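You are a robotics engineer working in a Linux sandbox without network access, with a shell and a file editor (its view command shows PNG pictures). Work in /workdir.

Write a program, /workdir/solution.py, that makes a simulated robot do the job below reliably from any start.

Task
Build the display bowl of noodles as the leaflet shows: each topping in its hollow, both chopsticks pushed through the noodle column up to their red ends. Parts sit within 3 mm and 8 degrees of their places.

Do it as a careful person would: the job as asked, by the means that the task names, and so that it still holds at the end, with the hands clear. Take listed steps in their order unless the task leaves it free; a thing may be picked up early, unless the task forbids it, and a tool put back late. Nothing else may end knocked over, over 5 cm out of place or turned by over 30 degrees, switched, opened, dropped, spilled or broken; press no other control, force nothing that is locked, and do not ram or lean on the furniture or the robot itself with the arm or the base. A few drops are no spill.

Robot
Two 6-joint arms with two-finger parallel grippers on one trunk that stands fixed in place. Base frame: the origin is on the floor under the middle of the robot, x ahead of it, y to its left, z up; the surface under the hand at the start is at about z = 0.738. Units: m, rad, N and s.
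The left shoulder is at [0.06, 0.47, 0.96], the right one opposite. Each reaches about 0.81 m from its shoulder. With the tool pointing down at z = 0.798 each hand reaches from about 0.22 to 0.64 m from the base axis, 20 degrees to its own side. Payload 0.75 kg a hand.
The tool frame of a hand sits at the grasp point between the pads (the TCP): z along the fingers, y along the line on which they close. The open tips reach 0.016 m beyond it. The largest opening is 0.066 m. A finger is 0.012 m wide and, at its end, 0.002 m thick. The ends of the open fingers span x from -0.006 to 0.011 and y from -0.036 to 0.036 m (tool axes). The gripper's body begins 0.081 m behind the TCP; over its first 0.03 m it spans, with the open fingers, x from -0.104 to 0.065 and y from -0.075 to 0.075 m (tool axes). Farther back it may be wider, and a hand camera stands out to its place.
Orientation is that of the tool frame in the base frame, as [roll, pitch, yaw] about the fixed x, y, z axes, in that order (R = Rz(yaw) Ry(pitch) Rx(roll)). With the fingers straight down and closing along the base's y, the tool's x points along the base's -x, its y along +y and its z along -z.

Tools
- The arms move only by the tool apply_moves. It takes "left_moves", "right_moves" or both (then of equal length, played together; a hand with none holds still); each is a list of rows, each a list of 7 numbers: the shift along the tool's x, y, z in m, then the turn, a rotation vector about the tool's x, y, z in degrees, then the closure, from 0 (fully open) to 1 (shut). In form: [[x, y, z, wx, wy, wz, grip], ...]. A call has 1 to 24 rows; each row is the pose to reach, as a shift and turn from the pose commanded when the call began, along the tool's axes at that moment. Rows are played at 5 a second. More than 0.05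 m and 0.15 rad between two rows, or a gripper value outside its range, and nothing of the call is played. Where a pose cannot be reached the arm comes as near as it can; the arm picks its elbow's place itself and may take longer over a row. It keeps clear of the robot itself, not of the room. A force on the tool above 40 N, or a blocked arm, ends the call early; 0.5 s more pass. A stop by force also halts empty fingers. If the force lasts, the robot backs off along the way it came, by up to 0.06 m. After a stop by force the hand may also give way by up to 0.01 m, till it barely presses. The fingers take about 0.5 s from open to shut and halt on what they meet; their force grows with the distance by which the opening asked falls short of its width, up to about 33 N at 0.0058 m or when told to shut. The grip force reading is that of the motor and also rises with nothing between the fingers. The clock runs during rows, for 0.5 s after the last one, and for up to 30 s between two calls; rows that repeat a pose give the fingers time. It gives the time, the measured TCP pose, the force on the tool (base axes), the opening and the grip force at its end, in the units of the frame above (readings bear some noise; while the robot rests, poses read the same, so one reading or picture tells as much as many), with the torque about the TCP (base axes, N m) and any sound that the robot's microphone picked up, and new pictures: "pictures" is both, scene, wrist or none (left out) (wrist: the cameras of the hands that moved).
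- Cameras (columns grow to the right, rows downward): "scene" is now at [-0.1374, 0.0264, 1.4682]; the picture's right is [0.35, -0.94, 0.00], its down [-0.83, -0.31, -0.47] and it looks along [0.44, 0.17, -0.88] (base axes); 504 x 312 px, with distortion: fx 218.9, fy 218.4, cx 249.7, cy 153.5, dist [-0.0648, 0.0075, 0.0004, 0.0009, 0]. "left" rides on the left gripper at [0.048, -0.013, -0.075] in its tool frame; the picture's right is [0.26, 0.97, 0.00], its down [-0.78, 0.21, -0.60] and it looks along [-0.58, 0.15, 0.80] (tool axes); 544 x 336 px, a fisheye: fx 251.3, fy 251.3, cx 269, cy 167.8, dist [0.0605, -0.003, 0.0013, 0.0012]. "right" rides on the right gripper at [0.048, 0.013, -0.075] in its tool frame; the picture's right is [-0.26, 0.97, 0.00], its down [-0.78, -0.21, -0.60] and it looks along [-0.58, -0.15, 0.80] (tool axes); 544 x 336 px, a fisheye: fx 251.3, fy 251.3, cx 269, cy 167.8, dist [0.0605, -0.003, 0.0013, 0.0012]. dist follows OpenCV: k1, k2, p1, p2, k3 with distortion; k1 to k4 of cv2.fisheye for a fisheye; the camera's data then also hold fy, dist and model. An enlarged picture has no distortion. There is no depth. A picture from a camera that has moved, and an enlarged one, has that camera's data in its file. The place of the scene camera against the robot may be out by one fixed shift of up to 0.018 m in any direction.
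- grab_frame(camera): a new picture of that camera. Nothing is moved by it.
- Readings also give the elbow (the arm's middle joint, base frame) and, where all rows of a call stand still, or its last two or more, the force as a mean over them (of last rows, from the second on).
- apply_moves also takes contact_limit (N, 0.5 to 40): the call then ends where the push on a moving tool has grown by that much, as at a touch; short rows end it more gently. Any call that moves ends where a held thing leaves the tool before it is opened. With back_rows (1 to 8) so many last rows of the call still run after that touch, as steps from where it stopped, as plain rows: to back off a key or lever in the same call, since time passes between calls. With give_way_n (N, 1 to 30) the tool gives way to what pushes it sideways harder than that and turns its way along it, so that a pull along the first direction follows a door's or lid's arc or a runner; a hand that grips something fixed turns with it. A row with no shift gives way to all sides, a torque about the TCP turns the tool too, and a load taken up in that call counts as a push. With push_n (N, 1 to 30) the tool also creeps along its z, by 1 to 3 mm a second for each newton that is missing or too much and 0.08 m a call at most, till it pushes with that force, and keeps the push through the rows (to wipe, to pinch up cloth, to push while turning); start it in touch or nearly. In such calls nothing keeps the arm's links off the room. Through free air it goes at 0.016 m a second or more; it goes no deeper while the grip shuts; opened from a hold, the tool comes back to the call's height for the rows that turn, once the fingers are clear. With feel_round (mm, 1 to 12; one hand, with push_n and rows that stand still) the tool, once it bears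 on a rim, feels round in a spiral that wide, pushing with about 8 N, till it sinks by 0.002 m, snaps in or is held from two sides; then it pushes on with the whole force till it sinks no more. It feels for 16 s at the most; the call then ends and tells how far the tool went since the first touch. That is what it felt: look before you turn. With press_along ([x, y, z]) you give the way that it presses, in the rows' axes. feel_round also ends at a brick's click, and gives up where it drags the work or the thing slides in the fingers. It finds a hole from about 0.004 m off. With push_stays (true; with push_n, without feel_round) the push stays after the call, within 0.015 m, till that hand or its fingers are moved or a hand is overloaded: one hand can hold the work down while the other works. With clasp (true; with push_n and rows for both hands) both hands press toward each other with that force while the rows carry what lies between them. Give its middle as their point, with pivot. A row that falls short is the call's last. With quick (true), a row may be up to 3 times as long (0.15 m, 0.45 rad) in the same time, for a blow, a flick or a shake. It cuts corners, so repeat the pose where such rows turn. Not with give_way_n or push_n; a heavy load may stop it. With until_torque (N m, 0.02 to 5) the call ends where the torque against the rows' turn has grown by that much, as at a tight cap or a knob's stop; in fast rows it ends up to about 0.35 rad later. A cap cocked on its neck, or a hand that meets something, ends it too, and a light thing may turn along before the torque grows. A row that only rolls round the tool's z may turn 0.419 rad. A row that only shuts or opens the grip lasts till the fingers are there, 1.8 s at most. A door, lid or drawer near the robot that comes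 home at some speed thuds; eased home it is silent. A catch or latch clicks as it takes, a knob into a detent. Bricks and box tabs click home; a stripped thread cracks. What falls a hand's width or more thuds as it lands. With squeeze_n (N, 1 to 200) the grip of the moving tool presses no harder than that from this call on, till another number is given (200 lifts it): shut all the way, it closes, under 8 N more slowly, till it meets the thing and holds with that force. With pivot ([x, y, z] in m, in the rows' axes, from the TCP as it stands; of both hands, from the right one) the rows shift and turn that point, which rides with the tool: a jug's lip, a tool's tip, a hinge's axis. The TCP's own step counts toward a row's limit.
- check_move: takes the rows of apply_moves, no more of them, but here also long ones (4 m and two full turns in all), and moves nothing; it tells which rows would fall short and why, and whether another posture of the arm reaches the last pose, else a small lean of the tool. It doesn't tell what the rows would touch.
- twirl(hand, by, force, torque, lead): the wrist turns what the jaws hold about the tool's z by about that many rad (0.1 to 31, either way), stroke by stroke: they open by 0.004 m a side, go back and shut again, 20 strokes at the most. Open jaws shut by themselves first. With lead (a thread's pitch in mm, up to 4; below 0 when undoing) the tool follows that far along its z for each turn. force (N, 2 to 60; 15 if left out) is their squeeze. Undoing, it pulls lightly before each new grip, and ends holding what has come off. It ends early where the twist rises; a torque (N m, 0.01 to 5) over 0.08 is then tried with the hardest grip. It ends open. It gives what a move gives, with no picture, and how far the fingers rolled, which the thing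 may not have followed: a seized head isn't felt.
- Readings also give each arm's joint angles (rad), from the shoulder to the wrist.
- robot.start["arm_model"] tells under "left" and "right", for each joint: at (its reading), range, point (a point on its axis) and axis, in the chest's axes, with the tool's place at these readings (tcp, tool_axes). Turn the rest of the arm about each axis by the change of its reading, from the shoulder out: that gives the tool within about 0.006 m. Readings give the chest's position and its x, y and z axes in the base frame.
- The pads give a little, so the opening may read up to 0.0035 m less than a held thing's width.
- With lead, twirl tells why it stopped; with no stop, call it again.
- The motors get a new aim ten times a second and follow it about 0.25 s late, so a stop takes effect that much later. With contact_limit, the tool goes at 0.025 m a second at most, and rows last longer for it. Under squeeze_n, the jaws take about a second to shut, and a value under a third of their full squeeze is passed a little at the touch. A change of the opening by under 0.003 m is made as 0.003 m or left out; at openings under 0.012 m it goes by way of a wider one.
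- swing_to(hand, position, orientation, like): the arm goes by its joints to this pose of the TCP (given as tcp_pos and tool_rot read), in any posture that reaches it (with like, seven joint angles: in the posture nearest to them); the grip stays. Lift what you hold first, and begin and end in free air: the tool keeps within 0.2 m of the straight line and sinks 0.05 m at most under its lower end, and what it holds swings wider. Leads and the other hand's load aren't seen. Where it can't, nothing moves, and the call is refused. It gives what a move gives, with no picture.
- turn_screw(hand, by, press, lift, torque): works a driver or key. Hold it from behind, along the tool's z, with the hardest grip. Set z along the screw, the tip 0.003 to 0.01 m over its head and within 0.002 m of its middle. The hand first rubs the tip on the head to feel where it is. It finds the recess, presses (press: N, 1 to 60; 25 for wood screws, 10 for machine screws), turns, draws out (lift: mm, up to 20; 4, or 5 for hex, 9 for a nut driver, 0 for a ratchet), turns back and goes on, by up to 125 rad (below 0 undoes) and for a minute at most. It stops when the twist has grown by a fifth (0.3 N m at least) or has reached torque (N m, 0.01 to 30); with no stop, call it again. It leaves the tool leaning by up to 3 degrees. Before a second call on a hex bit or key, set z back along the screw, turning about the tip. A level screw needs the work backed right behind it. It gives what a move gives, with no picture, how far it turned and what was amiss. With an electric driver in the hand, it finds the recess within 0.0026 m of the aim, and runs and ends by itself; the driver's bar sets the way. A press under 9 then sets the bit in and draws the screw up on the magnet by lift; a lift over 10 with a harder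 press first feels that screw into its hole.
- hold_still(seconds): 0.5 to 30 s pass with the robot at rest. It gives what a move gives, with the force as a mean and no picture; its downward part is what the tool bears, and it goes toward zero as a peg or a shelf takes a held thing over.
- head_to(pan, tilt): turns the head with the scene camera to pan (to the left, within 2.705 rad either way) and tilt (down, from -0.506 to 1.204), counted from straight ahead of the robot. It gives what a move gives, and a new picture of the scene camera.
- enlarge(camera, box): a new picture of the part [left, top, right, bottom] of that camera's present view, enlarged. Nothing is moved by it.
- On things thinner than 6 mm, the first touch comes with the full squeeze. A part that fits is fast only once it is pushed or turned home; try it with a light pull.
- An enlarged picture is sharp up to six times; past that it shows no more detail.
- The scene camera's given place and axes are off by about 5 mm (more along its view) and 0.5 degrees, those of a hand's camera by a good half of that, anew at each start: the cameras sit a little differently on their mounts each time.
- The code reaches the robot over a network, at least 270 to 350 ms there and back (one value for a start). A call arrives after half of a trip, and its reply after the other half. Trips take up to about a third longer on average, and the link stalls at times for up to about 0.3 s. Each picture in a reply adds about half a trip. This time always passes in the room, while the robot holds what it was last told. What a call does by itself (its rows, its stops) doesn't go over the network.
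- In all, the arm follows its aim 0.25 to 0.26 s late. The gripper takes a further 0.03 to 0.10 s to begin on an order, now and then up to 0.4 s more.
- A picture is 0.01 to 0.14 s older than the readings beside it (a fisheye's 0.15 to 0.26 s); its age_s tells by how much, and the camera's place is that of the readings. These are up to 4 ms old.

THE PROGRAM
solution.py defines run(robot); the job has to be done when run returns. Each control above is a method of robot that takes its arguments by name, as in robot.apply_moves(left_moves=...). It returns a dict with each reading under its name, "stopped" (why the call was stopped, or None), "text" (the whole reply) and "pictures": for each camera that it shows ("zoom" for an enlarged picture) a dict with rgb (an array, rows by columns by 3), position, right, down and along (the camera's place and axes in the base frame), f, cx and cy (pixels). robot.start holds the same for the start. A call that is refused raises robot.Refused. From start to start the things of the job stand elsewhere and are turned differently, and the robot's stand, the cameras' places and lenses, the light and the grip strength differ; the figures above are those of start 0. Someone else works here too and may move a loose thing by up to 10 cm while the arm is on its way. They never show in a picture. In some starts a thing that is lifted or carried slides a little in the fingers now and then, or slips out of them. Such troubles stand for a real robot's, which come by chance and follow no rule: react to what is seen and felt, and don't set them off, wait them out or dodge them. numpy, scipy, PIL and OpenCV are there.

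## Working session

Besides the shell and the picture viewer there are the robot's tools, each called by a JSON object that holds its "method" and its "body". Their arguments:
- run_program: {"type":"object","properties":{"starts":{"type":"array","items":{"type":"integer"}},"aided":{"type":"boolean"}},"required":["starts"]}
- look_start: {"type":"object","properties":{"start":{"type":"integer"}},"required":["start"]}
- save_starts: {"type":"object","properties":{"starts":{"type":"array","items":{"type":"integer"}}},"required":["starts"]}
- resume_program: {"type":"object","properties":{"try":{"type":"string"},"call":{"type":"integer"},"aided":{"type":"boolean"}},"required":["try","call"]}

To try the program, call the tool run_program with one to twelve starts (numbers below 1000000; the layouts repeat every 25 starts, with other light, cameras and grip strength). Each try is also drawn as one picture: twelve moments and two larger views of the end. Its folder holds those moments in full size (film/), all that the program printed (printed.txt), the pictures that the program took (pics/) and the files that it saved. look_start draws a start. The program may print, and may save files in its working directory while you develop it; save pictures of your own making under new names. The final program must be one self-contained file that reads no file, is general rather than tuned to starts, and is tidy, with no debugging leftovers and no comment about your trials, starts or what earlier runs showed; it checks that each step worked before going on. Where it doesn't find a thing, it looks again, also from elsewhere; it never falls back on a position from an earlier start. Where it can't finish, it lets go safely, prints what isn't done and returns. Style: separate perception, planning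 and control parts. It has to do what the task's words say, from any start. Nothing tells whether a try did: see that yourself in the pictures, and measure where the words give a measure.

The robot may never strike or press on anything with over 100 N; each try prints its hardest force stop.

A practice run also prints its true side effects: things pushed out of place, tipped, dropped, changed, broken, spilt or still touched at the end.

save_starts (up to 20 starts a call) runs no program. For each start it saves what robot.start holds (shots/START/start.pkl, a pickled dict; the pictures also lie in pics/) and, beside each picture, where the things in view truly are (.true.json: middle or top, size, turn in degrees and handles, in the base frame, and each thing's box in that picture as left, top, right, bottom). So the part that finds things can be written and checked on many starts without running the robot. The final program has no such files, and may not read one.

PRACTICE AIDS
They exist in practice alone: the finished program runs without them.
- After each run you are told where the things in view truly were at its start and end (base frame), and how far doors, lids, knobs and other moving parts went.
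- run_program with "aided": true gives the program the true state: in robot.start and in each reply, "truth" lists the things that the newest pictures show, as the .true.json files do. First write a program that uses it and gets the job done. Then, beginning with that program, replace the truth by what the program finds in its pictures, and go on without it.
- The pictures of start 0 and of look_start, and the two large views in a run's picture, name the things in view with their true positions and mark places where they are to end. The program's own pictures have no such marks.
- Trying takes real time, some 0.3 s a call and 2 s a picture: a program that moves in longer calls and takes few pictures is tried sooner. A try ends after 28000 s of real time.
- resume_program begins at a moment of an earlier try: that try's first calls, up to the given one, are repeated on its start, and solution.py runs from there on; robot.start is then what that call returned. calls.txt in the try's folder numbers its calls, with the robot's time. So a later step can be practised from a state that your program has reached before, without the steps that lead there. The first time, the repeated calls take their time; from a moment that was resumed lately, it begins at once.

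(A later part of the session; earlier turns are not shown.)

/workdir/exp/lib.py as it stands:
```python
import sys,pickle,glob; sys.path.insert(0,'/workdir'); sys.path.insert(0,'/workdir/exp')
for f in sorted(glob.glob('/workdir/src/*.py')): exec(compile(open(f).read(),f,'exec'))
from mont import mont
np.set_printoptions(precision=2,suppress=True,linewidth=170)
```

```bash
cd /workdir && cat src/25_kinematics.py src/26_hand.py src/28_scene.py src/30_view.py src/32_edges.py
```

```text
# ======================================================================================
# The arms as a model
# ======================================================================================

SIDES = ('left', 'right')
MIRROR = {'left': -1.0, 'right': 1.0}
SHOULDER = {'left': np.array([0.06, 0.47, 0.96]), 'right': np.array([0.06, -0.47, 0.96])}
UPPER_ARM = np.array([0.05955, 0.0, 0.3])
FOREARM = 0.3
HAND = 0.1997
JOINT_LOW = np.array([-2.9, -1.7, 0.1, -2.9, 0.15, -2.95])
JOINT_HIGH = np.array([2.9, 1.2, 2.95, 2.9, 2.1, 2.95])


def arm_frames(side, joints):
    """The elbow's place and the tool's pose for any array of six joint angles."""
    q = np.moveaxis(np.asarray(joints, float), -1, 0)
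    sign = MIRROR[side]
    upper = about(2, sign * q[0]) @ about(1, q[1])
    lower = upper @ about(1, q[2])
    elbow = SHOULDER[side] + upper @ UPPER_ARM
    tool = np.zeros(q.shape[1:] + (4, 4))
    tool[..., :3, :3] = lower @ about(2, sign * q[3]) @ about(1, q[4]) @ about(2, sign * q[5])
    tool[..., :3, 3] = elbow + FOREARM * lower[..., 2] + HAND * tool[..., :3, 2]
    tool[..., 3, 3] = 1
    return elbow, tool


def forward(side, joints):
    return arm_frames(side, joints)[1]


def backward(side, tool):
    """The joint angles, elbow up and wrist bent down, of tool poses; NaN beyond reach."""
    sign = MIRROR[side]
    wrist = tool[..., :3, 3] - HAND * tool[..., :3, 2] - SHOULDER[side]
    span, upper, crook = length(wrist), length(UPPER_ARM), np.arctan2(UPPER_ARM[0], UPPER_ARM[2])
    with np.errstate(invalid='ignore'):
        at_shoulder = np.arccos((upper ** 2 + span ** 2 - FOREARM ** 2) / (2 * upper * span))
        at_wrist = np.arccos((FOREARM ** 2 + span ** 2 - upper ** 2) / (2 * FOREARM * span))
    waist = np.arctan2(wrist[..., 1], wrist[..., 0])
    shoulder = np.arctan2(length(wrist[..., :2]), wrist[..., 2]) - at_shoulder - crook
    elbow = at_shoulder + at_wrist + crook
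    rest = np.swapaxes(about(2, waist) @ about(1, shoulder + elbow), -1, -2) @ tool[..., :3, :3]
    return np.stack([sign * waist, shoulder, elbow, sign * np.arctan2(rest[..., 1, 2], rest[..., 0, 2]),
                     np.arccos(np.clip(rest[..., 2, 2], -1, 1)),
                     sign * np.arctan2(rest[..., 2, 1], -rest[..., 2, 0])], -1)


def tool_pose(position, azimuth, lean=0.0, roll=0.0):
    """A tool that points down and leans toward the azimuth, rolled about its own axis."""
    return pose_of(position, about(2, azimuth) @ about(1, np.pi - lean) @ about(2, roll))


def read_tool(reply, side):
    return pose_of(reply[side + '_tcp_pos'], Rotation.from_euler('xyz', reply[side + '_tool_rot']).as_matrix())


def weight_levers(side, joints):
    """How hard the arm's weight bears on each joint, as a lever in metres."""
    elbow, tool = arm_frames(side, joints)
    wrist = tool[..., :3, 3] - HAND * tool[..., :3, 2]
    hand = tool[..., :3, 3] - 0.6 * HAND * tool[..., :3, 2]
    out = heading(MIRROR[side] * np.asarray(joints)[..., 0])
    elbow, wrist, hand = (((p - SHOULDER[side]) * out).sum(-1) for p in (elbow, wrist, hand))
    levers = np.zeros(np.shape(joints))
    levers[..., 1] = 0.4 * elbow + 0.2 * wrist + 0.4 * hand
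    levers[..., 2] = 0.33 * (wrist - elbow) + 0.67 * (hand - elbow)
    levers[..., 4] = hand - wrist
    return levers


FULL_OPENING = 66 * MM
TIP = 16 * MM
FINGER_SECTIONS = ((16, -5, 5, 0, 0.7), (-14, -16.3, 10.6, 3.3, 15.4), (-56, -29, 25, 8, 29), (-81, -29, 25, 8, 29))


def finger(sign, opening, sections=FINGER_SECTIONS):
    """A finger in the tool frame, from its sections: z, the span of x, and the span of y."""
    return Hull(np.array([[x, sign * (y + opening / MM / 2), z] for z, *xs, inner, outer in sections
                          for x in xs for y in (inner, outer)]) * MM)


def fingers(opening):
    return [finger(sign, opening, FINGER_SECTIONS[k:k + n]) for sign in (1, -1) for k, n in ((0, 2), (1, 3))]


def hand_body(side):
    """The gripper's body, its camera, its bracket and the wrist, in the tool frame."""
    low, high = sorted((-2 * MIRROR[side], 28 * MIRROR[side]))
    return [box((-42, -77, -118), (34, 77, -79)), box((28, low, -104), (64, high, -74)),
            box((-120, -26, -148), (-30, 26, -100)), box((-34, -34, -240), (34, 34, -116))]


# ======================================================================================
# The scene as a model
# ======================================================================================

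@dataclass(eq=False)
class Thing:
    kind: Kind
    pose: np.ndarray

    @property
    def solids(self):
        return [(solid, self.pose) for solid in self.kind.shape.solids]

    @property
    def middle(self):
        return moved(self.pose, self.kind.shape.middle)


@dataclass
class Scene:
    """What is known of the table: its height, outline and colour, and what stands on it."""
    table: float
    bowl: np.ndarray
    top: np.ndarray = None
    tone: np.ndarray = None
    loose: list = field(default_factory=list)
    seated: dict = field(default_factory=dict)

    def in_bowl(self):
        return [Thing(seat.kind, self.bowl @ pose) for seat, pose in self.seated.items()]

    def solids(self, without=(), bowl=True):
        things = [thing for thing in self.loose if thing not in without] + self.in_bowl() * bowl
        return [(solid, self.bowl) for solid in BOWL_SOLIDS * bowl] + [each for thing in things for each in thing.solids]

    def missing(self, kind):
        """How many things of a kind are neither in the bowl nor known to be on the table."""
        return kind.count - sum(each.kind is kind for each in itertools.chain(self.loose, self.seated))


def in_the_way(solids, eye, middle, radius):
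    """A test of which points near a middle are hidden from an eye by solids."""
    way, far = unit(middle - eye), length(middle - eye)
    near = []
    for solid, pose in solids:
        offset = moved(pose, solid.middle) - eye
        if length(np.cross(offset, way)) < solid.radius + radius and offset @ way < far + solid.radius + radius:
            near.append((solid, inverse(pose)))

    def hidden(view, points):
        mask = np.zeros(points.shape[:-1], bool)
        for solid, back in near:
            mask |= solid.hides(moved(back, view.eye), moved(back, points), 0.5 * MM)
        return mask

    return hidden


# ======================================================================================
# Perception: pictures
# ======================================================================================

class View:
    """A picture with its lens, the camera's pose, and the solids that block its sight."""

    def __init__(self, picture, pose=None, blockers=()):
        self.rgb = picture['rgb']
        self.focal = np.array([picture['f'], picture.get('fy', picture['f'])])
        self.centre = np.array([picture['cx'], picture['cy']])
        self.lens = picture.get('model')
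        self.dist = picture.get('dist')
        self.size = np.array(self.rgb.shape[1::-1])
        self.pose = told_pose(picture) if pose is None else pose
        self.blockers = list(blockers)
        self._smooth, self._edges = {}, {}

    def pixels(self, points):
        """Where points given in the camera's frame show."""
        x, y, z = np.moveaxis(points, -1, 0)
        k = self.dist
        if self.lens == 'fisheye':
            off = np.hypot(x, y) + 1e-12
            angle = np.arctan2(off, z)
            gain = angle * np.polyval([k[3], k[2], k[1], k[0], 1], angle ** 2) / off
            return np.stack([x * gain, y * gain], -1) * self.focal + self.centre
        x, y = x / np.maximum(z, 1e-4), y / np.maximum(z, 1e-4)
        if self.lens == 'radial':
            square = np.minimum(x * x + y * y, 4.0)
            gain = np.polyval([k[4], k[1], k[0], 1], square)
            x, y = (x * gain + 2 * k[2] * x * y + k[3] * (square + 2 * x * x),
                    y * gain + 2 * k[3] * x * y + k[2] * (square + 2 * y * y))
        return np.stack([x, y], -1) * self.focal + self.centre

    def project(self, points):
        return self.pixels(moved(inverse(self.pose), points))

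    def rays(self, pixels):
        """Unit rays through pixels, in the camera's frame."""
        flat = (np.asarray(pixels, float) - self.centre) / self.focal
        if self.lens == 'fisheye':
            k = self.dist
            angle = off = length(flat) + 1e-12
            for _ in range(8):
                angle = off / np.polyval([k[3], k[2], k[1], k[0], 1], angle ** 2)
            return np.concatenate([flat * (np.sin(angle) / off)[..., None], np.cos(angle)[..., None]], -1)
        ray = np.concatenate([flat, np.ones(flat.shape[:-1] + (1,))], -1)
        for _ in range(8 if self.lens == 'radial' else 0):
            ray[..., :2] += (pixels - self.pixels(ray)) / self.focal
        return unit(ray)

    def on_level(self, pixels, z):
        """Where the rays through pixels meet a level plane."""
        ray = self.rays(pixels) @ self.pose[:3, :3].T
        return self.eye + ray * ((z - self.eye[2]) / np.minimum(ray[..., 2], -1e-3))[..., None]

    @property
    def eye(self):
        return self.pose[:3, 3]

    def pixel_size(self, point):
        return length(point - self.eye) / self.focal[0]

    def framed(self, pixels, border=2):
        return ((pixels > border) & (pixels < self.size - 1 - border)).all(-1)

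    def blocked(self, points, margin=1.0 * MM):
        """Whether points are hidden by the solids that ride with the camera."""
        local = moved(inverse(self.pose), points)
        hidden = np.zeros(local.shape[:-1], bool)
        for hull in self.blockers:
            hidden |= hull.hides(np.zeros(3), local, margin)
        return hidden

    def smooth(self, sigma):
        if sigma not in self._smooth:
            image = self.rgb.astype(np.float32)
            self._smooth[sigma] = cv2.GaussianBlur(image, (0, 0), sigma) if sigma else image
        return self._smooth[sigma]

    def edge_field(self, sigma):
        """For each pixel, the doubled angle across an edge as a vector that is long where it is clear."""
        if sigma not in self._edges:
            light = np.log(np.maximum(self.smooth(round(0.7 * sigma, 1)), 0) + 20)
            x, y = (cv2.Sobel(light, -1, *way) * sigma / 4 for way in ((1, 0), (0, 1)))
            terms = [each @ np.ones(3, np.float32) for each in (x * x - y * y, 2 * x * y, x * x + y * y)]
            terms = cv2.GaussianBlur(np.dstack(terms), (0, 0), 0.6 * sigma)
            self._edges[sigma] = terms[..., :2] / (terms[..., 2:] + 0.06 ** 2)
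        return self._edges[sigma]

    def colours(self, pixels, sigma=0, rough=False):
        """The colours at a two-dimensional array of pixels."""
        pixels = pixels.astype(np.float32)
        return cv2.remap(self.smooth(sigma), pixels[..., 0], pixels[..., 1],
                         cv2.INTER_LINEAR if rough else cv2.INTER_CUBIC, borderMode=cv2.BORDER_REPLICATE)


def told_pose(picture):
    """The camera's pose as the robot tells it."""
    axes = np.c_[picture['right'], picture['down'], picture['along']]
    return pose_of(picture['position'], Rotation.from_matrix(axes).as_matrix())


def mosaic(whole, tiles):
    """Joins enlarged parts of a view into one view, in the colours of the whole."""
    views = [View(tile, whole.pose) for tile in tiles]
    focal = np.mean([view.focal[0] for view in views])
    corners = np.vstack([(np.array([[0, 0], view.size - 1]) - view.centre) / view.focal for view in views]) * focal
    centre, size = -corners.min(0), np.ptp(corners, axis=0).astype(int)
    grid = np.stack(np.meshgrid(np.arange(size[0]), np.arange(size[1])), -1)
    total, weight = np.zeros((size[1], size[0], 3), np.float32), np.zeros((size[1], size[0]), np.float32)
    for view in views:
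        sparse = np.stack(np.meshgrid(*(np.arange(12, n - 12, 8) for n in view.size)), -1)
        wanted = whole.colours(whole.pixels(view.rays(sparse)), 1.0).reshape(-1, 3)
        shown = view.colours(sparse, round(1.2 * view.focal[0] / whole.focal[0], 1)).reshape(-1, 3)
        gain = np.median((wanted + 1) / (shown + 1), 0)
        pixels = (grid - centre) / focal * view.focal + view.centre
        share = np.clip(np.minimum(pixels, view.size - 1 - pixels).min(-1), 0, 12) ** 2
        total += view.colours(pixels) * (gain * share[..., None])
        weight += share
    rgb = total / np.maximum(weight, 1e-3)[..., None]
    return View({'rgb': rgb, 'f': focal, 'cx': centre[0], 'cy': centre[1]}, whole.pose)


# ======================================================================================
# Perception: fitting a known shape to the edges in pictures
# ======================================================================================

@dataclass
class Fit:
    """A pose, how well the picture bears it out, and its covariance."""
    pose: np.ndarray
    support: float
    spread: np.ndarray = None


def shown_points(view, shape, pose, count=220, hidden=None):
    """Points on the lines of a shape that a view shows, with the lines' directions."""
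    eye = moved(inverse(pose), view.eye)
    lines = shape.lines(eye)
    sizes = length(lines[:, 1] - lines[:, 0])
    ends = np.cumsum(sizes)
    for crowd in (3, 30):
        run = (np.arange(count * crowd) + 0.5) * ends[-1] / (count * crowd)
        line = np.searchsorted(ends, run)
        along = unit(lines[line, 1] - lines[line, 0])
        points = lines[line, 1] - along * (ends[line] - run)[:, None]
        placed = moved(pose, points)
        keep = view.framed(view.project(placed), 4) & ~view.blocked(placed)
        for solid in shape.solids:
            keep &= ~solid.hides(eye, points, -0.3 * MM)
        if hidden is not None:
            keep &= ~hidden(view, placed)
        if keep.sum() >= count:
            break
    chosen = np.flatnonzero(keep)[::max(1, keep.sum() // count)]
    return points[chosen], along[chosen]


def across_lines(view, pose, points, along):
    """The pixels of points on lines, and the directions across those lines."""
    pixels = view.project(moved(pose, points))
    way = unit(view.project(moved(pose, points + 0.1 * MM * along)) - pixels)
    return pixels, np.c_[-way[:, 1], way[:, 0]]


def edge_peaks(view, pixels, across, reach):
    """The offsets and the strengths, from 0 to 1, of the edges across each pixel."""
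    stride = max(1.0, reach / 12)
    steps = np.arange(-np.ceil(reach / stride) - 2, np.ceil(reach / stride) + 3) * stride
    sideways = np.c_[across[:, 1], -across[:, 0]]
    line = pixels[:, None] + across[:, None] * steps[:, None]
    sigma = round(0.8 * stride, 1)
    colours = np.mean([view.colours(line + sideways[:, None] * s * stride, sigma) for s in (-3, -1.5, 0, 1.5, 3)], 0)
    slope = length(colours[:, 2:] - colours[:, :-2])
    before, middle, after = slope[:, :-2], slope[:, 1:-1], slope[:, 2:]
    peak = (middle > before) & (middle >= after)
    offsets = steps[2:-2] + stride * peak * 0.5 * (after - before) / np.maximum(2 * middle - before - after, 1e-6)
    faint = 4.0 + 2.5 * np.percentile(slope, 30)
    rival = 0.35 * middle.max(1, keepdims=True)
    return offsets, peak * middle ** 2 / (middle ** 2 + faint ** 2 + rival ** 2)


def fit_edges(views, shape, pose, leeway, reach=1.5 * MM, prior=None, hidden=None):
    """Moves a shape onto the edges near it.

    The leeway is how far it may lie from the prior pose, along and about its own axes.
    """
    prior = pose if prior is None else prior
    nudges = [step_pose(step) for step in np.eye(6) * 1e-5]
    stiffness = np.diag(1 / np.square(leeway))
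    for stage in (1.0, 0.5, 0.25, 0.0):
        sights = []
        for view in views:
            points, along = shown_points(view, shape, pose, hidden=hidden)
            if len(points) < 12:
                continue
            size = view.pixel_size(moved(pose, points.mean(0)))
            width = max(stage * reach / size, 4.0)
            pixels, across = across_lines(view, pose, points, along)
            sights.append((view, points, pixels, across, width, *edge_peaks(view, pixels, across, width)))
        if not sights:
            return Fit(pose, 0.0, np.diag(np.square(leeway)))
        for narrow in (0.6, 0.45, 0.35, 0.3, 0.25):
            normal, pull = stiffness.copy(), -stiffness @ step_between(prior, pose)
            for view, points, pixels, across, width, offsets, strengths in sights:
                now, *nudged = (((view.project(moved(p, points)) - pixels) * across).sum(1)
                                for p in [pose] + [pose @ nudge for nudge in nudges])
                slopes = (np.array(nudged) - now).T / 1e-5
                miss = offsets - now[:, None]
                likely = strengths * np.exp(-0.5 * (miss / (narrow * width)) ** 2)
                share = likely / (likely.sum(1, keepdims=True) + 0.25)
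                trust = 0.1 / (narrow * width) ** 2
                normal += trust * (slopes.T * share.sum(1)) @ slopes
                pull += trust * slopes.T @ (share * miss).sum(1)
            pose = pose @ step_pose(np.linalg.solve(normal, pull))
    support = np.mean([agreement(view, shape, pose, hidden) for view, *_ in sights])
    return Fit(pose, support, np.linalg.inv(normal))


def edge_scores(view, shape, pose, shifts, blur, hidden=None):
    """How well, up to 1, a shape's lines run along the edges of a view at each of many shifts.

    Lines that run in a rare direction count for more.
    """
    points, along = shown_points(view, shape, pose, 110 if shape.radius < 50 * MM else 220, hidden)
    if len(points) < 12:
        return np.zeros(len(shifts))
    _, (x, y) = np.moveaxis(across_lines(view, pose, points, along), -1, 1)
    sigma = 1.4 ** max(0, round(np.log(blur / view.pixel_size(pose[:3, 3])) / np.log(1.4)))
    pixels = view.project(moved(pose, points) + shifts[:, None]).astype(np.float32)
    edges = cv2.remap(view.edge_field(sigma), pixels, None, cv2.INTER_LINEAR)
    weight = ((np.outer(x, x) + np.outer(y, y)) ** 16).sum(1) ** -0.6
    return (edges[..., 0] @ (weight * (x * x - y * y)) + edges[..., 1] @ (weight * 2 * x * y)) / weight.sum()


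def agreement(view, shape, pose, hidden=None):
    return float(edge_scores(view, shape, pose, np.zeros((1, 3)), 0.25 * MM, hidden)[0])


def shift_grid(reach, step, axes):
    """Shifts within a reach in the plane of two axes."""
    run = np.arange(-round(reach / step), round(reach / step) + 1) * step
    grid = np.array(list(itertools.product(run, run)))
    return grid[length(grid) <= reach * 1.01] @ np.asarray(axes)


def search_edges(view, shape, poses, shifts, blur, leeway, hidden=None, keep=3):
    """Tries poses at many shifts, fits the most promising ones and gives the best fit."""
    scores = np.array([edge_scores(view, shape, pose, shifts, blur, hidden) for pose in poses])
    fits = []
    for index in np.argsort(-scores.max(1))[:keep]:
        start = shifted(poses[index], shifts[scores[index].argmax()])
        fits.append(fit_edges([view], shape, start, leeway, 3 * blur, hidden=hidden))
    return max(fits, key=lambda fit: fit.support)
```

```bash
cd /workdir && cat src/34_bowl.py src/36_table.py; cat exp/t_s8.py
```

```text
# ======================================================================================
# Perception: the bowl
# ======================================================================================

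def flat_grid(half, step):
    """Points of a square grid in the plane z = 0; rows run along y and columns along x."""
    run = np.arange(-round(half / step), round(half / step) + 1) * step
    return np.stack([*np.meshgrid(run, run), np.zeros((len(run), len(run)))], -1)


def flat_picture(view, pose, half, step):
    """A view laid flat on the plane z = 0 of a pose, and where it shows that plane."""
    pixels = view.project(moved(pose, flat_grid(half, step)))
    blur = 0.45 * step / view.pixel_size(pose[:3, 3])
    return view.colours(pixels, round(blur, 1) if blur > 0.6 else 0), view.framed(pixels)


def hollows_picture(half, step):
    """Where the bowl has hollows, on the grid of flat_picture."""
    picture = np.zeros(flat_grid(half, step).shape[:2], np.uint8)
    for each in HOLLOWS:
        corners = (each.outline * MM / step + round(half / step)) * 16
        cv2.fillConvexPoly(picture, np.round(corners).astype(np.int32), 255, cv2.LINE_AA, 4)
    return picture / np.float32(255)


def match_turned(picture, pattern, step, yaws):
    """The best score, and the pose in a flat picture, of a pattern tried at many yaws."""
    middle = (len(pattern) - 1) / 2
    found = []
    for yaw in yaws:
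        turned = cv2.warpAffine(pattern, cv2.getRotationMatrix2D((middle, middle), -yaw / DEG, 1), pattern.shape)
        _, score, _, corner = cv2.minMaxLoc(cv2.matchTemplate(picture, turned, cv2.TM_CCORR_NORMED))
        found.append((score, flat_pose(*(np.array(corner) + middle - (len(picture) - 1) / 2) * step, 0, yaw)))
    return max(found, key=lambda pair: pair[0])


def fine_detail(image, valid, low, high):
    """An image without its grain and its shading, with even contrast; zero where not valid."""
    weight = valid.astype(np.float32)

    def mean(values, sigma):
        return cv2.GaussianBlur(values * weight, (0, 0), sigma) / (cv2.GaussianBlur(weight, (0, 0), sigma) + 1e-4)

    detail = mean(image, low) - mean(image, high)
    return weight * detail / np.sqrt(mean(detail ** 2, 2 * high) + 9.0)


def spot_empty_bowl(view, height):
    """The rough pose of the bowl, by the dark hollows in its surface."""
    step, middle = 3 * MM, flat_pose(0.47, 0, height, 0)
    picture, valid = flat_picture(view, middle, 0.5, step)
    inside = length(flat_grid(BOWL_RADIUS, step)) < BOWL_RADIUS - 3 * MM
    pattern = fine_detail(-100 * hollows_picture(BOWL_RADIUS, step), inside, 1.0, 8)
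    detail = fine_detail(picture[..., 0], valid, 1.0, 8) + np.float32(0.05)
    score, pose = match_turned(detail, pattern, step, np.arange(0, 360, 4) * DEG)
    return Fit(middle @ pose, score)


def fit_empty_bowl(views, rough):
    """The exact pose of the bowl, by the edges of its hollows."""
    leeway = np.r_[np.full(3, 20 * MM), 1 * DEG, 1 * DEG, 5 * DEG]
    fit = fit_edges(views, BOWL, rough, leeway, 7 * MM)
    return fit_edges(views, BOWL, fit.pose, leeway, 2 * MM)


class Noodles:
    """The pattern on the bowl's surface as a map, by which any camera can place the bowl."""
    HALF = 128 * MM
    STAGES = ((1.0 * MM, 20), (0.4 * MM, 14))

    def __init__(self, views, bowl):
        self.maps = []
        for step, _ in self.STAGES:
            layers = [self.flatten(view, bowl, step) for view in views]
            count = np.maximum(sum(valid for _, valid in layers), 1)
            self.maps.append((sum(detail for detail, _ in layers) / count).astype(np.float32))

    def flatten(self, view, bowl, step, covered=None, beyond=0.0):
        half = self.HALF + beyond
        picture, valid = flat_picture(view, bowl, half, step)
        if not beyond:
            valid &= length(flat_grid(half, step)) < NOODLE_RADIUS
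        if step < 0.5 * MM:
            valid &= cv2.dilate(hollows_picture(half, step), np.ones((3, 3))) < 0.01
        if covered is not None:
            hidden = covered(view, moved(bowl, flat_grid(half, 2 * MM))).astype(np.float32)
            valid &= cv2.resize(hidden, valid.shape) < 0.01
        green = picture[..., 1]
        return fine_detail(green, valid, max(0.8, 0.5 * MM / step), 2.5 * MM / step + 1).astype(np.float32), valid

    def matches(self, view, bowl, stage, reach, covered):
        """Spots on the map, and the pixels at which the view shows them."""
        step, size = self.STAGES[stage]
        known, span = self.maps[stage], int(np.ceil(reach / step)) + 1
        seen, valid = self.flatten(view, bowl, step, covered, span * step if stage == 0 else 0.0)
        if stage:
            seen, valid = np.pad(seen, span), np.pad(valid, span)
        spots, shifts = [], []
        for row, column in itertools.product(range(size, len(known) - size, size), repeat=2):
            patch = known[row - size:row + size + 1, column - size:column + size + 1]
            window = np.s_[row - size:row + size + 2 * span + 1, column - size:column + size + 2 * span + 1]
            if (patch != 0).mean() < 0.6 or valid[window].mean() < (0.5 if stage else 0.2):
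                continue
            scores = cv2.matchTemplate(seen[window] + np.float32(0.01), patch, cv2.TM_CCORR_NORMED)
            _, best, _, (x, y) = cv2.minMaxLoc(scores)
            if best < (0.65 if stage else 0.5) or not 0 < min(x, y) <= max(x, y) < 2 * span:
                continue
            slope_y, slope_x = np.gradient(scores[y - 1:y + 2, x - 1:x + 2])
            cross = (slope_x[2, 1] - slope_x[0, 1]) / 2
            bend = np.array([[scores[y, x - 1] + scores[y, x + 1] - 2 * best, cross],
                             [cross, scores[y - 1, x] + scores[y + 1, x] - 2 * best]])
            fraction = -np.linalg.solve(bend - 1e-6 * np.eye(2), [slope_x[1, 1], slope_y[1, 1]])
            if np.abs(fraction).max() < 1:
                spots.append((np.array([column, row]) - (len(known) - 1) / 2) * step)
                shifts.append((np.array([x, y]) - span + fraction) * step)
        return np.reshape(spots, (-1, 2)), np.reshape(shifts, (-1, 2))

    def locate(self, view, bowl, leeway, reach=3 * MM, covered=None):
        """The bowl's pose from a guess; the support is the number of spots that agree."""
        prior, agreed, spread = bowl, 0, None
        rounds = [(0, reach, 3 * MM), (0, 6 * MM, 1.2 * MM)] * (reach > 4 * MM)
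        for stage, span, slack in rounds + [(1, 3.5 * MM, 0.8 * MM), (1, 1.2 * MM, 0.35 * MM)]:
            spots, shifts = self.matches(view, bowl, stage, span, covered)
            if len(spots) < 5:
                return Fit(prior, 0)
            _, good = cv2.estimateAffinePartial2D(spots / MM, (spots + shifts) / MM, ransacReprojThreshold=slack / MM)
            good = good.ravel() > 0
            if good.sum() < 5:
                return Fit(prior, 0)
            spots, shown, guess = at_height(spots, 0), moved(bowl, at_height(spots + shifts, 0)), bowl
            if stage:
                good[:] = True

            def misses(step):
                pose = guess @ step_pose(step)
                apart = np.cross(unit(moved(pose, spots[good]) - view.eye), shown[good] - view.eye)
                return np.r_[apart.ravel() / (0.4 * slack), step_between(prior, pose) / leeway]

            result = least_squares(misses, np.zeros(6), loss='cauchy', x_scale=[MM] * 3 + [DEG] * 3, max_nfev=20)
            bowl = guess @ step_pose(result.x)
            agreed = int((length(result.fun[:-6].reshape(-1, 3)) < 2).sum())
            spread = np.linalg.inv(result.jac.T @ result.jac + 1e-9 * np.eye(6))
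        return Fit(bowl, agreed, spread)

    def spot(self, view, near, reach):
        """The rough pose of the bowl, turned any way, within a reach of where it was."""
        step = self.STAGES[0][0]
        seen, _ = self.flatten(view, near, step, beyond=reach)
        score, pose = match_turned(seen + np.float32(0.05), self.maps[0], step, np.arange(0, 360, 2) * DEG)
        return Fit(near @ pose, score)


# ======================================================================================
# Perception: the table and what lies on it
# ======================================================================================

def disc(radius):
    return cv2.getStructuringElement(cv2.MORPH_ELLIPSE, (2 * radius + 1, 2 * radius + 1))


def regions(mask, least):
    """The connected parts of a mask that have at least so many pixels."""
    _, labels, stats, _ = cv2.connectedComponentsWithStats(mask.astype(np.uint8), connectivity=4)
    return [labels == label for label in np.flatnonzero(stats[1:, cv2.CC_STAT_AREA] >= least) + 1]


def inside_by(outline, points):
    """How far points lie inside an anticlockwise convex outline."""
    normals = outward(outline)
    return ((outline * normals).sum(1) - np.asarray(points)[..., :2] @ normals.T).min(-1)


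def tone_of(colours):
    """Colours as red against green, green against blue, and lightness, all on a log scale."""
    red, green, blue = np.moveaxis(np.log(colours + 10), -1, 0)
    return np.stack([red - green, green - blue, (red + green) / 2], -1)


class TableMap:
    """A view laid flat on the table, a millimetre to the pixel, and where it shows bare table."""
    CORNER = np.array([0.16, -0.72])
    SIZE = (700, 1440)

    def __init__(self, view, height, surely_table):
        self.view, self.height = view, height
        self.points = self.place(np.stack(np.meshgrid(*map(np.arange, self.SIZE)), -1))
        coarse = self.points[::4, ::4]
        pixels = view.project(self.points)
        self.picture = view.colours(pixels, 0.6, True)
        self.valid = (view.framed(pixels) & (self.picture.max(-1) > 2)
                      & (cv2.resize(view.blocked(coarse, 4 * MM).astype(np.float32), self.SIZE) == 0))
        light = np.log(cv2.GaussianBlur(self.picture, (0, 0), 1.0) + 20)
        slope = np.sqrt(sum((cv2.Sobel(light, -1, *way) ** 2).sum(-1) for way in ((1, 0), (0, 1)))) / 8
        tint = light - light.mean(-1, keepdims=True)
        sample = self.valid & (inside_by(surely_table, self.points) > 0)
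        if sample.sum() < 3000:
            raise Trouble('the table is not in view')
        plain = self.valid & (slope < 0.012 + 3 * np.median(slope[sample]))
        plain &= length(tint - np.median(tint[sample & plain], 0)) < 0.07
        plain = cv2.morphologyEx(plain.astype(np.uint8), cv2.MORPH_OPEN, disc(3))
        self.bare = np.any([np.zeros_like(sample)] + [each for each in regions(plain, 2000)
                                                      if (each & sample).sum() > 1000], 0)
        weight = self.bare[::4, ::4, None].astype(np.float32)
        total = cv2.GaussianBlur(np.dstack([self.picture[::4, ::4] * weight, weight]), (0, 0), 14)
        total += 1e-4 * total.mean((0, 1)) + 1e-12
        self.ground = cv2.resize(total[..., :3] / total[..., 3:], self.SIZE)
        self.tone = tone_of(np.median(self.picture[self.bare], 0)) * [1, 1, 0]

    def place(self, cells):
        flat = self.CORNER + np.asarray(cells) * MM
        return np.concatenate([flat, np.full(flat.shape[:-1] + (1,), self.height)], -1)

    def cells(self, points):
        """The cells at which the view shows points that lie above the table."""
        eye = self.view.eye
        flat = eye + (points - eye) * ((self.height - eye[2]) / np.minimum(points[..., 2] - eye[2], -MM))[..., None]
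        return np.clip(np.round((flat[..., :2] - self.CORNER) / MM), -4000, 4000).astype(np.int32)

    def shadow(self, solids, margin=0):
        """Where the view shows solids."""
        mask = np.zeros(self.bare.shape, np.uint8)
        for solid, pose in solids:
            outline = cv2.convexHull(self.cells(moved(pose, solid.corners)))
            cv2.fillConvexPoly(mask, outline, 1)
            if margin:
                cv2.polylines(mask, [outline], True, 1, 2 * margin)
        return mask > 0

    def outline(self, mask):
        """The convex outline of a mask, on the table."""
        corners = cv2.approxPolyDP(cv2.convexHull(cv2.findNonZero(mask.astype(np.uint8))), 2.0, True)
        return self.place(corners[:, 0])[:, :2]


TONES = {
    FISH: (0.09, 0.0, 0.1), BAMBOO: (0.28, 0.58, 0.08), EGG: (0.1, 0.28, 0.1), PORK: (0.15, 0.15, -0.06),
    CORN: (0.27, 1.4, 0.04), ONION: (-0.33, 0.65, -0.28), MUSHROOM: (0.17, 0.14, -0.52), BUTTER: (0.06, 0.3, 0.26),
    SEAWEED: (0.0, 0.26, -1.1), COLUMN: (0.16, 0.72, 0.05), CHOPSTICK: (1.1, 0.35, -0.5),
    RACK: (0.17, 0.27, 0.07), REST: (0.23, 0.32, 0.05)}
FLAT_AXES = np.eye(3)[:2]
ON_TABLE = np.array([10 * MM, 10 * MM, 1 * MM, 0.3 * DEG, 0.3 * DEG, 20 * DEG])


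def lying_poses(kind, height, step):
    """The poses in which a kind may stand, at the table's origin, with its rim moved by a step."""
    count = max(2, round(2 * np.pi / kind.looks * kind.radius / step))
    return [flat_pose(0, 0, height + kind.rest, k * 2 * np.pi / kind.looks / count) for k in range(count)]


class Finder:
    """Finds things on the table: by their colour and outline first, and then by their edges."""

    def __init__(self, chart, scene):
        self.chart, self.scene = chart, scene
        board = [thing for thing in scene.loose if thing.kind is LEAFLET]
        self.shown = chart.valid & ~chart.shadow(scene.solids(board), 1)
        self.behind = chart.shadow([each for thing in board for each in thing.solids], 3)
        self.behind |= inside_by(scene.top, chart.points) < 0
        self.colours = np.maximum(chart.picture / chart.ground, 0)
        tone = tone_of(150 * self.colours) - tone_of(np.full(3, 150))
        shade = (length(tone[..., :2]) < 0.06) & (tone[..., 2] > -0.7) & (tone[..., 2] < 0.03)
        self.filled = cv2.morphologyEx((~chart.bare & ~shade).astype(np.uint8), cv2.MORPH_CLOSE, disc(2)) > 0
        self.filled &= self.shown

    def cells(self, points, shifts):
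        cells = self.chart.cells(points + shifts[:, None])
        return np.clip(cells, 0, np.array(self.chart.SIZE) - 1) @ [1, self.chart.SIZE[0]]

    def look_at(self, kind, pose, shifts):
        """The mean tone of a kind at many shifts, and the shares of it that are filled and shown."""
        cells = self.cells(moved(pose, kind.shape.filling), shifts)
        shown = self.shown.ravel()[cells]
        count = np.maximum(shown.sum(1), 1)
        mean = np.einsum('sn,snk->sk', shown.astype(np.float32), self.colours.reshape(-1, 3)[cells]) / count[:, None]
        tone = tone_of(150 * mean) - tone_of(np.full(3, 150)) + self.scene.tone
        return tone, self.filled.ravel()[cells].sum(1) / count, shown.mean(1)

    def likeness(self, kind, pose, shifts):
        """How well a kind's colour and outline suit the picture at many shifts."""
        tone, filled, shown = self.look_at(kind, pose, shifts)
        wanted = np.array(TONES[kind])
        off = (tone - wanted) / (np.array([0.1, 0.11, 0.22]) + np.array([0.2, 0.35, 0.1]) * length(wanted))
        around = moved(pose, kind.shape.middle + at_height(ring(kind.shape.radius + 7 * MM), 0))
        crowded = self.filled.ravel()[self.cells(around, shifts)].mean(1) * (kind in TOPPINGS)
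        return np.exp(-0.5 * (off ** 2).sum(1)) * filled ** 3 * np.clip(2.5 * shown - 0.9, 0, 1) * (1 - 0.9 * crowded)

    def candidates(self, kind, count):
        """The best fits, with their scores, near the spots that look most like a kind."""
        stride = int(np.clip(np.ptp(kind.outline, axis=0).min() / 6, 3, 8))
        chosen = (self.filled & ~self.behind)[::stride, ::stride]
        spots = self.chart.points[::stride, ::stride][chosen]
        if not len(spots):
            return []
        eye = self.chart.view.eye
        poses = lying_poses(kind, self.scene.table, 9 * MM + kind.radius / 20)
        middles = [moved(pose, kind.shape.filling.mean(0) * [1, 1, 0.6]) for pose in poses]
        shifts = [eye + (spots - eye) * (eye[2] - at[2]) / (eye[2] - self.scene.table) - at for at in middles]
        scores = np.array([self.likeness(kind, *each) for each in zip(poses, shifts)])
        found = []
        while len(found) < count and scores.max() > 0.1:
            best, spot = np.unravel_index(scores.argmax(), scores.shape)
            near = length(spots - spots[spot]) < np.clip(1.2 * kind.radius, 20 * MM, 40 * MM)
            likely = np.flatnonzero(scores[:, near].max(1) > 0.45 * scores[best, spot])
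            starts = [shifted(poses[k], np.average(shifts[k][near], 0, scores[k, near] ** 8)) for k in likely]
            found.append(self.refined(kind, starts))
            covered = self.chart.shadow(found[-1][1].solids, 6)[::stride, ::stride][chosen]
            scores[:, near | covered] = 0
        return found

    def refined(self, kind, starts):
        view, shape = self.chart.view, kind.shape
        hidden = in_the_way(self.scene.solids(), view.eye, moved(starts[0], shape.middle), shape.radius + 30 * MM)
        if kind not in TOPPINGS:
            turns = [flat_pose(0, 0, 0, k * (3.3 * MM / kind.radius + 0.017)) for k in (-1, 0, 1)]
            starts = [start @ pose_of(shape.middle) @ each @ pose_of(-shape.middle) for start in starts for each in turns]
        shifts = shift_grid(6 * MM + 0.25 * min(shape.radius, 50 * MM), 1.5 * MM, FLAT_AXES)
        fit = search_edges(view, shape, starts, shifts, 1.2 * MM, ON_TABLE, hidden, 2 if kind in TOPPINGS else 3)
        own = [(solid, fit.pose) for solid in shape.solids]
        around = self.chart.shadow(own, 7) & ~self.chart.shadow(own, 3) & self.shown
        clear = 1 - self.filled[around].sum() / (around.sum() + 1) * (kind in TOPPINGS)
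        score = fit.support * self.likeness(kind, fit.pose, np.zeros((1, 3)))[0] ** 0.2 * (0.6 + 0.4 * clear)
        return score, Thing(kind, fit.pose)

    def find(self):
        """Adds the missing things to the scene: the tall and the large first, and the surest first."""
        holders, standing = (RACK, REST), (COLUMN, SEAWEED, CHOPSTICK)
        for kinds, least in ((standing, 0.5), (holders, 0.45), (TOPPINGS, 0.55), (KINDS, 0.45), (KINDS + holders, 0.36)):
            found = [each for kind in kinds if self.scene.missing(kind) > 0
                     for each in self.candidates(kind, self.scene.missing(kind) + 4)]
            for score, thing in sorted(found, key=lambda pair: -pair[0]):
                self.log.append((score, thing, False))
                shadow = self.chart.shadow(thing.solids)
                if score > least and self.scene.missing(thing.kind) > 0 and self.filled[shadow].mean() > 0.3:
                    self.log[-1] = (score, thing, True)
                    self.scene.loose.append(thing)
                    self.shown &= ~self.chart.shadow(thing.solids, 1)
                    self.filled &= self.shown
exec(open('/workdir/exp/lib.py').read()); import collections,time
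M=pickle.load(open('exp/mos.pkl','rb')); S=collections.defaultdict(list); ims=[]; SC={}
def kind_of(n): return next((k for k in KINDS if k.name.split()[0] in n),None)
for s in [int(a) for a in sys.argv[1:]] or M:
    d=M[s]; v=View(d['pic'],d['pose']); zt=d['bowl'][2,3]-SURFACE_HEIGHT; t0=time.time(); m=TableMap(v,zt,rectangle(0.3,0.7)+[0.47,d['bowl'][1,3]])
    sc=Scene(zt,d['bowl'],m.outline(m.bare),m.tone)
    f=search_edges(View(d['raw'],d['pose']),LEAFLET.shape,[flat_pose(0.78,d['bowl'][1,3],zt,a*DEG) for a in range(-20,21,4)],shift_grid(0.24,0.008,np.eye(3)[:2]),5*MM,np.r_[.02,.02,.001,.002,.002,.1]); sc.loose.append(Thing(LEAFLET,f.pose))
    F=Finder(m,sc); F.log=[]; F0=Finder(m,sc); ts=[]
    F.find(); ts.append(time.time()-t0)
    bad=[]
    for t in d['truth']:
        k=kind_of(t['name'])
        e=min([length(x.middle[:2]-t['centre'][:2]) for x in sc.loose if x.kind is k]+[1])
        if k and e>0.005: bad.append((k.name,t['centre'][:2],round(e*1e3)))
    print(s,np.round(ts,1),'missing',[k.name for k in TONES if sc.missing(k)],'bad',bad)
    print('   acc',' '.join(f'{t.kind.name[:4]+t.kind.name[-2:]}{a:.2f}' for a,t,ok in F.log if ok and a<0.55),' | rej',' '.join(f'{t.kind.name[:4]+t.kind.name[-2:]}{a:.2f}' for a,t,ok in F.log if not ok and a>0.3 and sc.missing(t.kind)))
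    for x in sc.loose[1:]: S[x.kind.name].append((F0 if x.kind not in (RACK,REST) else Finder(m,Scene(zt,d['bowl'],sc.top,sc.tone,[y for y in sc.loose if y is not x]))).look_at(x.kind,x.pose,np.zeros((1,3)))[0][0])
    im=np.ascontiguousarray(v.rgb[...,::-1]).copy()
    for x in sc.loose[1:]:
        for p in v.project(moved(x.pose,shown_points(v,x.kind.shape,x.pose,150)[0])): im[int(p[1]+.5),int(p[0]+.5)]=(255,0,255)
        cv2.putText(im,x.kind.name[:4]+x.kind.name[-2:],tuple(int(a) for a in v.project(x.middle)+[20,-10]),0,0.8,(255,0,0),2)
    ims.append(cv2.resize(im[:,100:-100],(780,290),interpolation=cv2.INTER_AREA)); SC[s]=dict(table=zt,bowl=d['bowl'],top=sc.top,loose=[(x.kind.name,x.pose) for x in sc.loose])
for k,x in S.items(): print(f'{k:15}',len(x),np.median(x,0),np.std(x,0))
mont(ims,'pics/a.png',2,1)
if len(sys.argv)==1: pickle.dump(SC,open('exp/scenes.pkl','wb'))
```

```bash
cd /workdir && cat exp/e5.py exp/e6.py exp/rec.py exp/lib.py exp/d10.py exp/t_f1.py exp/t_bowl.py build_exp.sh mont.py
```

```text
import pickle
OFF={'left':np.radians([0.26,-0.01,-0.12,-0.68,0.55,-3.45]),'right':np.radians([-0.59,0.15,-1.04,4.42,-0.44,-0.3])}
class A:
    def __init__(s,robot,h):
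        s.r=robot;s.h=h; T=tool_pose([0.25,-0.55*MIRROR[h],1.05],0); s.aim=backward(h,T); s.g=0
        s.rep=robot.swing_to(hand=h,position=list(T[:3,3]),orientation=list(Rotation.from_matrix(T[:3,:3]).as_euler('xyz')))
        s.X=inverse(read_tool(robot.start,h))@told_pose(robot.start['pictures'][h])
    def go(s,q,slow=1):
        n=1
        while True:
            t=np.linspace(0,1,n+1); t=t*t*(3-2*t); Q=s.aim+(q-s.aim)*t[:,None]; T=forward(s.h,Q); D=np.array([step_between(a,b) for a,b in zip(T,T[1:])])
            if length(D[:,:3]).max()<0.045/slow and length(D[:,3:]).max()<0.14/slow: break
            n+=1
        for i in range(0,n,20):
            rows=[[*d[:3],*np.degrees(d[3:]),s.g] for d in (step_between(T[i],b) for b in T[i+1:i+21])]
            s.rep=s.r.apply_moves(**{s.h+'_moves':[list(map(float,x)) for x in rows]},pictures='none'); s.rep['aim']=Q[min(i+20,n)]; s.rep['side']=s.h
            if s.rep['stopped']: print(s.rep['stopped'])
        s.aim=q
    def q(s): return backward(s.h,read_tool(s.rep,s.h))
def go(robot):
    tr=robot.start['truth']; zt=tr[0]['foot_top_z'][0]; arms={h:A(robot,h) for h in SIDES}; rng=np.random.default_rng(1)
    if abs(tr[0]['yaw']-90)<1:
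        for h,i,daz in [('left',3,(-1,0,1)),('left',5,(-1,0,1)),('left',6,(0,0.9)),('left',8,(-0.9,-1.4)),('right',9,(0,-0.8)),('right',11,(-0.6,-1.6)),('right',13,(-1,0,0.8)),('right',10,(-0.9,-1.6))]:
            a=arms[h]; P=np.array(tr[i]['centre']); d=P-SHOULDER[h]; robot.tag='side'
            for k,da in enumerate(daz):
                T=tool_pose([0,0,0],np.arctan2(d[1],d[0])+da,0.3 if k!=1 else 0.45); T[:3,3]=P-T[:3,:3]@[-0.06,0,0.06-0.0*k]+[0,0,0.012]
                q=backward(h,T)-OFF[h]-[0,0.004,0.005,0,0,0]; u=backward(h,shifted(T,[0,0,0.1]))-OFF[h]
                if np.isnan(q).any() or np.isnan(u).any(): print('skip',i,da); continue
                a.go(u); a.go(q); Tt=forward(h,a.q()+OFF[h])@a.X
                p=dict(robot.start['pictures'][h]); p.update(position=Tt[:3,3],right=Tt[:3,0],down=Tt[:3,1],along=Tt[:3,2]); robot.hold_still(seconds=0.5)
                zoom(robot,h,p,P,48,48)['part']=i; a.go(u)
        for h in SIDES:
            a=arms[h]; a.go(backward(h,tool_pose([0.45,-0.5*MIRROR[h],0.9],0,-0.2))); robot.tag='finger'
            for g in (0,0.4,0.7,1):
                a.g=g; a.go(a.aim); robot.hold_still(seconds=0.5); robot.enlarge(camera=h,box=[150,20,390,260])['g']=g
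            a.g=0
    for h in SIDES:
        a=arms[h]; robot.tag='move'; a.go(backward(h,tool_pose([0.25,-0.55*MIRROR[h],1.05],0)))
        for k in range(9):
            while True:
                az=rng.uniform(-0.1,1.0)*MIRROR[h]; r=rng.uniform(0.25,0.72); T=tool_pose(SHOULDER[h]*[1,1,0]+r*heading(np.array(az))+[0,0,zt+rng.uniform(0.19,0.21)],az+rng.uniform(-0.7,0.7),rng.uniform(0,0.6),rng.uniform(-1.5,1.5)); q=backward(h,T)
                if (q>JOINT_LOW).all() and (q<JOINT_HIGH).all() and q[2]>0.5 and T[0,3]<0.6: break
            robot.tag='move'; a.go(q); robot.tag='lag'
            for amp,slow in ((0.05,6),(0.03,1)):
                s=rng.choice([-1,1],6); a.go(q+s*amp,slow); a.go(q+s*(amp+0.004)); a.go(q-s*amp,slow); a.go(q-s*(amp+0.002))
        robot.tag='move'; a.go(backward(h,tool_pose([0.25,-0.55*MIRROR[h],1.05],0)))
def go(robot):
    for h in SIDES:
        T=tool_pose([0.25,-0.55*MIRROR[h],1.05],0)
        robot.swing_to(hand=h,position=list(T[:3,3]),orientation=list(Rotation.from_matrix(T[:3,:3]).as_euler('xyz')))
    robot.tag='raw'; r=robot.head_to(pan=0,tilt=0.85); r=robot.hold_still(seconds=0.5); r=robot.grab_frame(camera='scene'); v=View(r['pictures']['scene']); tr=robot.start['truth']+r['truth']
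    b=[t for t in tr if 'bowl' in t['name']][0]; zt=b['foot_top_z'][0]
    robot.tag='tile'
    for xs,ys in (((0.17,0.46),0.66),((0.42,0.85),0.66)):
        P=v.project(np.array([[x,y,zt+z] for x in xs for y in (-ys,0,ys) for z in (0,0.02)])); lo,hi=P.min(0),P.max(0); print(lo,hi)
        n=int(np.ceil((hi[0]-lo[0]-8)/118))
        for u in np.linspace(lo[0],hi[0]-126,n):
            c=(lo[1]+hi[1])/2; robot.enlarge(camera='scene',box=[int(u),int(c-39),int(u)+126,int(c-39)+78])
    robot.tag='bowl'; c=v.project(np.array([*b['centre'][:2],zt+0.075]))
    for dv in (-46,-6): robot.enlarge(camera='scene',box=[int(c[0]-44),int(c[1]+dv),int(c[0]+44),int(c[1]+dv)+54])
    robot.tag='finger'
    for h in SIDES: robot.enlarge(camera=h,box=[170,50,370,250])
    if abs(b['yaw']-80)<1:
        T=tool_pose([0.25,0.55,1.05],0)
        for r_ in (0.15,0.17,0.19,0.21,0.24):
          for az in (0,-0.5,-1.0):
            out=[]
            for lean,roll in ((0,0),(0,1.57),(0,3.0),(-0.2,0),(-0.2,1.57),(-0.4,0),(0.2,0)):
                G=tool_pose([*(SHOULDER['left']+r_*heading(np.array(az)))[:2],zt+0.024],az,lean,roll); rows=[[*d[:3],*np.degrees(d[3:]),0] for d in (step_between(T,shifted(G,[0,0,0.1])),step_between(T,G))]
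                q=robot.check_move(left_moves=[list(map(float,x)) for x in rows]); out.append(q['text'][-150:].replace('\n',' ') if r_==0.17 and az==0 else 'short' in q['text'])
            print(r_,az,out)
        print({k:v for k,v in q.items() if k!='truth'})
class Rec:
    def __init__(s,robot):
        s.r=robot; s.start=robot.start; s.Refused=robot.Refused; s.log=[('start',{},robot.start)]; s.tag=None
    def __getattr__(s,n):
        def f(**k):
            r=getattr(s.r,n)(**k); r['tag']=s.tag; s.log.append((n,k,r)); return r
        return f
    def save(s): pickle.dump(s.log,open('log.pkl','wb'))
def projp(p,P):
    d=np.array(P)-p['position']
    x,y,zz=d@p['right'],d@p['down'],d@p['along']
    if p.get('model')=='fisheye':
        rr=np.hypot(x,y); th=np.arctan2(rr,zz); k=p['dist']; td=th*(1+k[0]*th**2+k[1]*th**4)
        return p['cx']+p['f']*td*x/rr,p['cy']+p['f']*td*y/rr
    return p['cx']+p['f']*x/zz, p['cy']+p['f']*y/zz
def zoom(robot,cam,p,P,w,h):
    u,v=projp(p,P); H,W=p['rgb'].shape[:2]
    u=np.clip(u,w,W-w); v=np.clip(v,h,H-h)
    return robot.enlarge(camera=cam,box=[int(u-w),int(v-h),int(u+w),int(v+h)])
def run(robot):
    r=Rec(robot)
    try: go(r)
    finally: r.save()
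import sys,pickle,glob; sys.path.insert(0,'/workdir'); sys.path.insert(0,'/workdir/exp')
for f in sorted(glob.glob('/workdir/src/*.py')): exec(compile(open(f).read(),f,'exec'))
from mont import mont
np.set_printoptions(precision=2,suppress=True,linewidth=170)
exec(open('/workdir/exp/lib.py').read())
STARTS=[0,2,3,4,5,8,11,13,15,16,17,18]
def load10(s):
    log=pickle.load(open(f'/workdir/runs/010_start{s}/log.pkl','rb')); Z=lambda t:[r['pictures']['zoom'] for n,k,r in log if n=='enlarge' and r['tag']==t]
    raw=[r for n,k,r in log if n=='grab_frame'][0]['pictures']['scene']; tr={}
    for n,k,r in log:
        for t in r.get('truth',[]): tr[(t['name'],tuple(t['centre']))]=t
    return dict(raw=raw,tiles=Z('tile'),bowl=Z('bowl'),finger=Z('finger'),truth=list(tr.values()),log=log)
exec(open('/workdir/exp/d10.py').read())
def draw(v,sh,T,hidden=None):
    pts,_=shown_points(v,sh,T,500,hidden); im=np.ascontiguousarray(v.rgb[...,::-1]).clip(0,255).astype(np.uint8)
    for p in v.project(moved(T,pts)): cv2.circle(im,tuple(int(round(x)) for x in p),1,(255,255,0),-1)
    return im
ims=[]
for s in STARTS:
    d=load10(s); st=d['log'][0][2]
    for h,z in zip(SIDES,d['finger']):
        X=inverse(read_tool(st,h))@told_pose(st['pictures'][h]); v=View(z,X); w=st[h+'_gripper_width']
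        sh=Shape([finger(sg,w,FINGER_SECTIONS[:2]) for sg in (1,-1)])
        hid=lambda view,P:P[:,2]<-11*MM
        f=search_edges(v,sh,[np.eye(4)],shift_grid(8*MM,0.5*MM,np.eye(3)[:2]),0.5*MM,np.r_[3*MM,3*MM,3*MM,.4*DEG,.4*DEG,.4*DEG],hid)
        print(s,h,w,round(f.support,2),step_between(np.eye(4),f.pose)*[1e3,1e3,1e3,57,57,57],np.sqrt(np.diag(f.spread))[:3]*1e3,X[:3,3]*1e3)
        ims.append(draw(v,sh,f.pose,hid))
mont(ims[:6],'pics/a.png',3,0.8)
exec(open('/workdir/exp/d10.py').read()); import time
out={}; maps={}; ims=[]
for s in STARTS:
    d=load10(s); raw=View(d['raw']); b=[t for t in d['truth'] if 'bowl' in t['name']][0]; B=flat_pose(*b['centre'][:2],b['foot_top_z'][0]+SURFACE_HEIGHT,b['yaw']*DEG)
    t0=time.time(); f=spot_empty_bowl(raw,0.81); Z=[View(z) for z in d['bowl']]; g=fit_empty_bowl(Z,f.pose); t1=time.time(); N=Noodles(Z,g.pose); t2=time.time()
    m=mosaic(raw,d['tiles']); N0=maps.setdefault(0,N); h=N.locate(m,g.pose@flat_pose(.01,-.012,0,.04),np.r_[.05,.05,.01,.01,.01,.2],0.03); t3=time.time(); k=N0.locate(m,g.pose,np.r_[.05,.05,.01,.01,.01,.2])
    print(s,round(f.support,2),round(g.support,2),(g.pose-B)[:3,3]*1e3,turn_vector(g.pose@inverse(B))/DEG,'| loc',h.support,step_between(g.pose,h.pose)*[1e3,1e3,1e3,57,57,57],k.support,np.round([t1-t0,t2-t1,t3-t2],1))
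    out[s]=g.pose; ims.append(cv2.resize(np.clip(128+50*N.maps[1],0,255).astype(np.uint8),(400,400),interpolation=cv2.INTER_AREA)[...,None].repeat(3,2))
pickle.dump(out,open('/workdir/exp/bowl10.pkl','wb')); mont(ims[:4],'pics/a.png',4,1)
#!/bin/sh
cat src/00_head.py src/10_geometry.py src/25_kinematics.py src/30_view.py > solution.py; echo "import pickle" >> solution.py; cat exp/rec.py exp/$1.py >> solution.py
import sys,cv2,numpy as np
def mont(files,out,cols=2,scale=1.0):
    ims=[cv2.imread(f) if isinstance(f,str) else f for f in files]
    if scale!=1: ims=[cv2.resize(i,None,fx=scale,fy=scale,interpolation=cv2.INTER_CUBIC if scale>1 else cv2.INTER_AREA) for i in ims]
    h=max(i.shape[0] for i in ims);w=max(i.shape[1] for i in ims)
    rows=-(-len(ims)//cols)
    M=np.zeros((rows*h,cols*w,3),np.uint8)
    for k,i in enumerate(ims):
        M[k//cols*h:k//cols*h+i.shape[0],k%cols*w:k%cols*w+i.shape[1]]=i
        if isinstance(files[k],str): cv2.putText(M,files[k].split('/')[-1][:-4],(k%cols*w+3,k//cols*h+12),0,0.4,(255,0,255),1)
    cv2.imwrite(out,M)
if __name__=='__main__':
    mont(sys.argv[4:],sys.argv[1],int(sys.argv[2]),float(sys.argv[3]))
```

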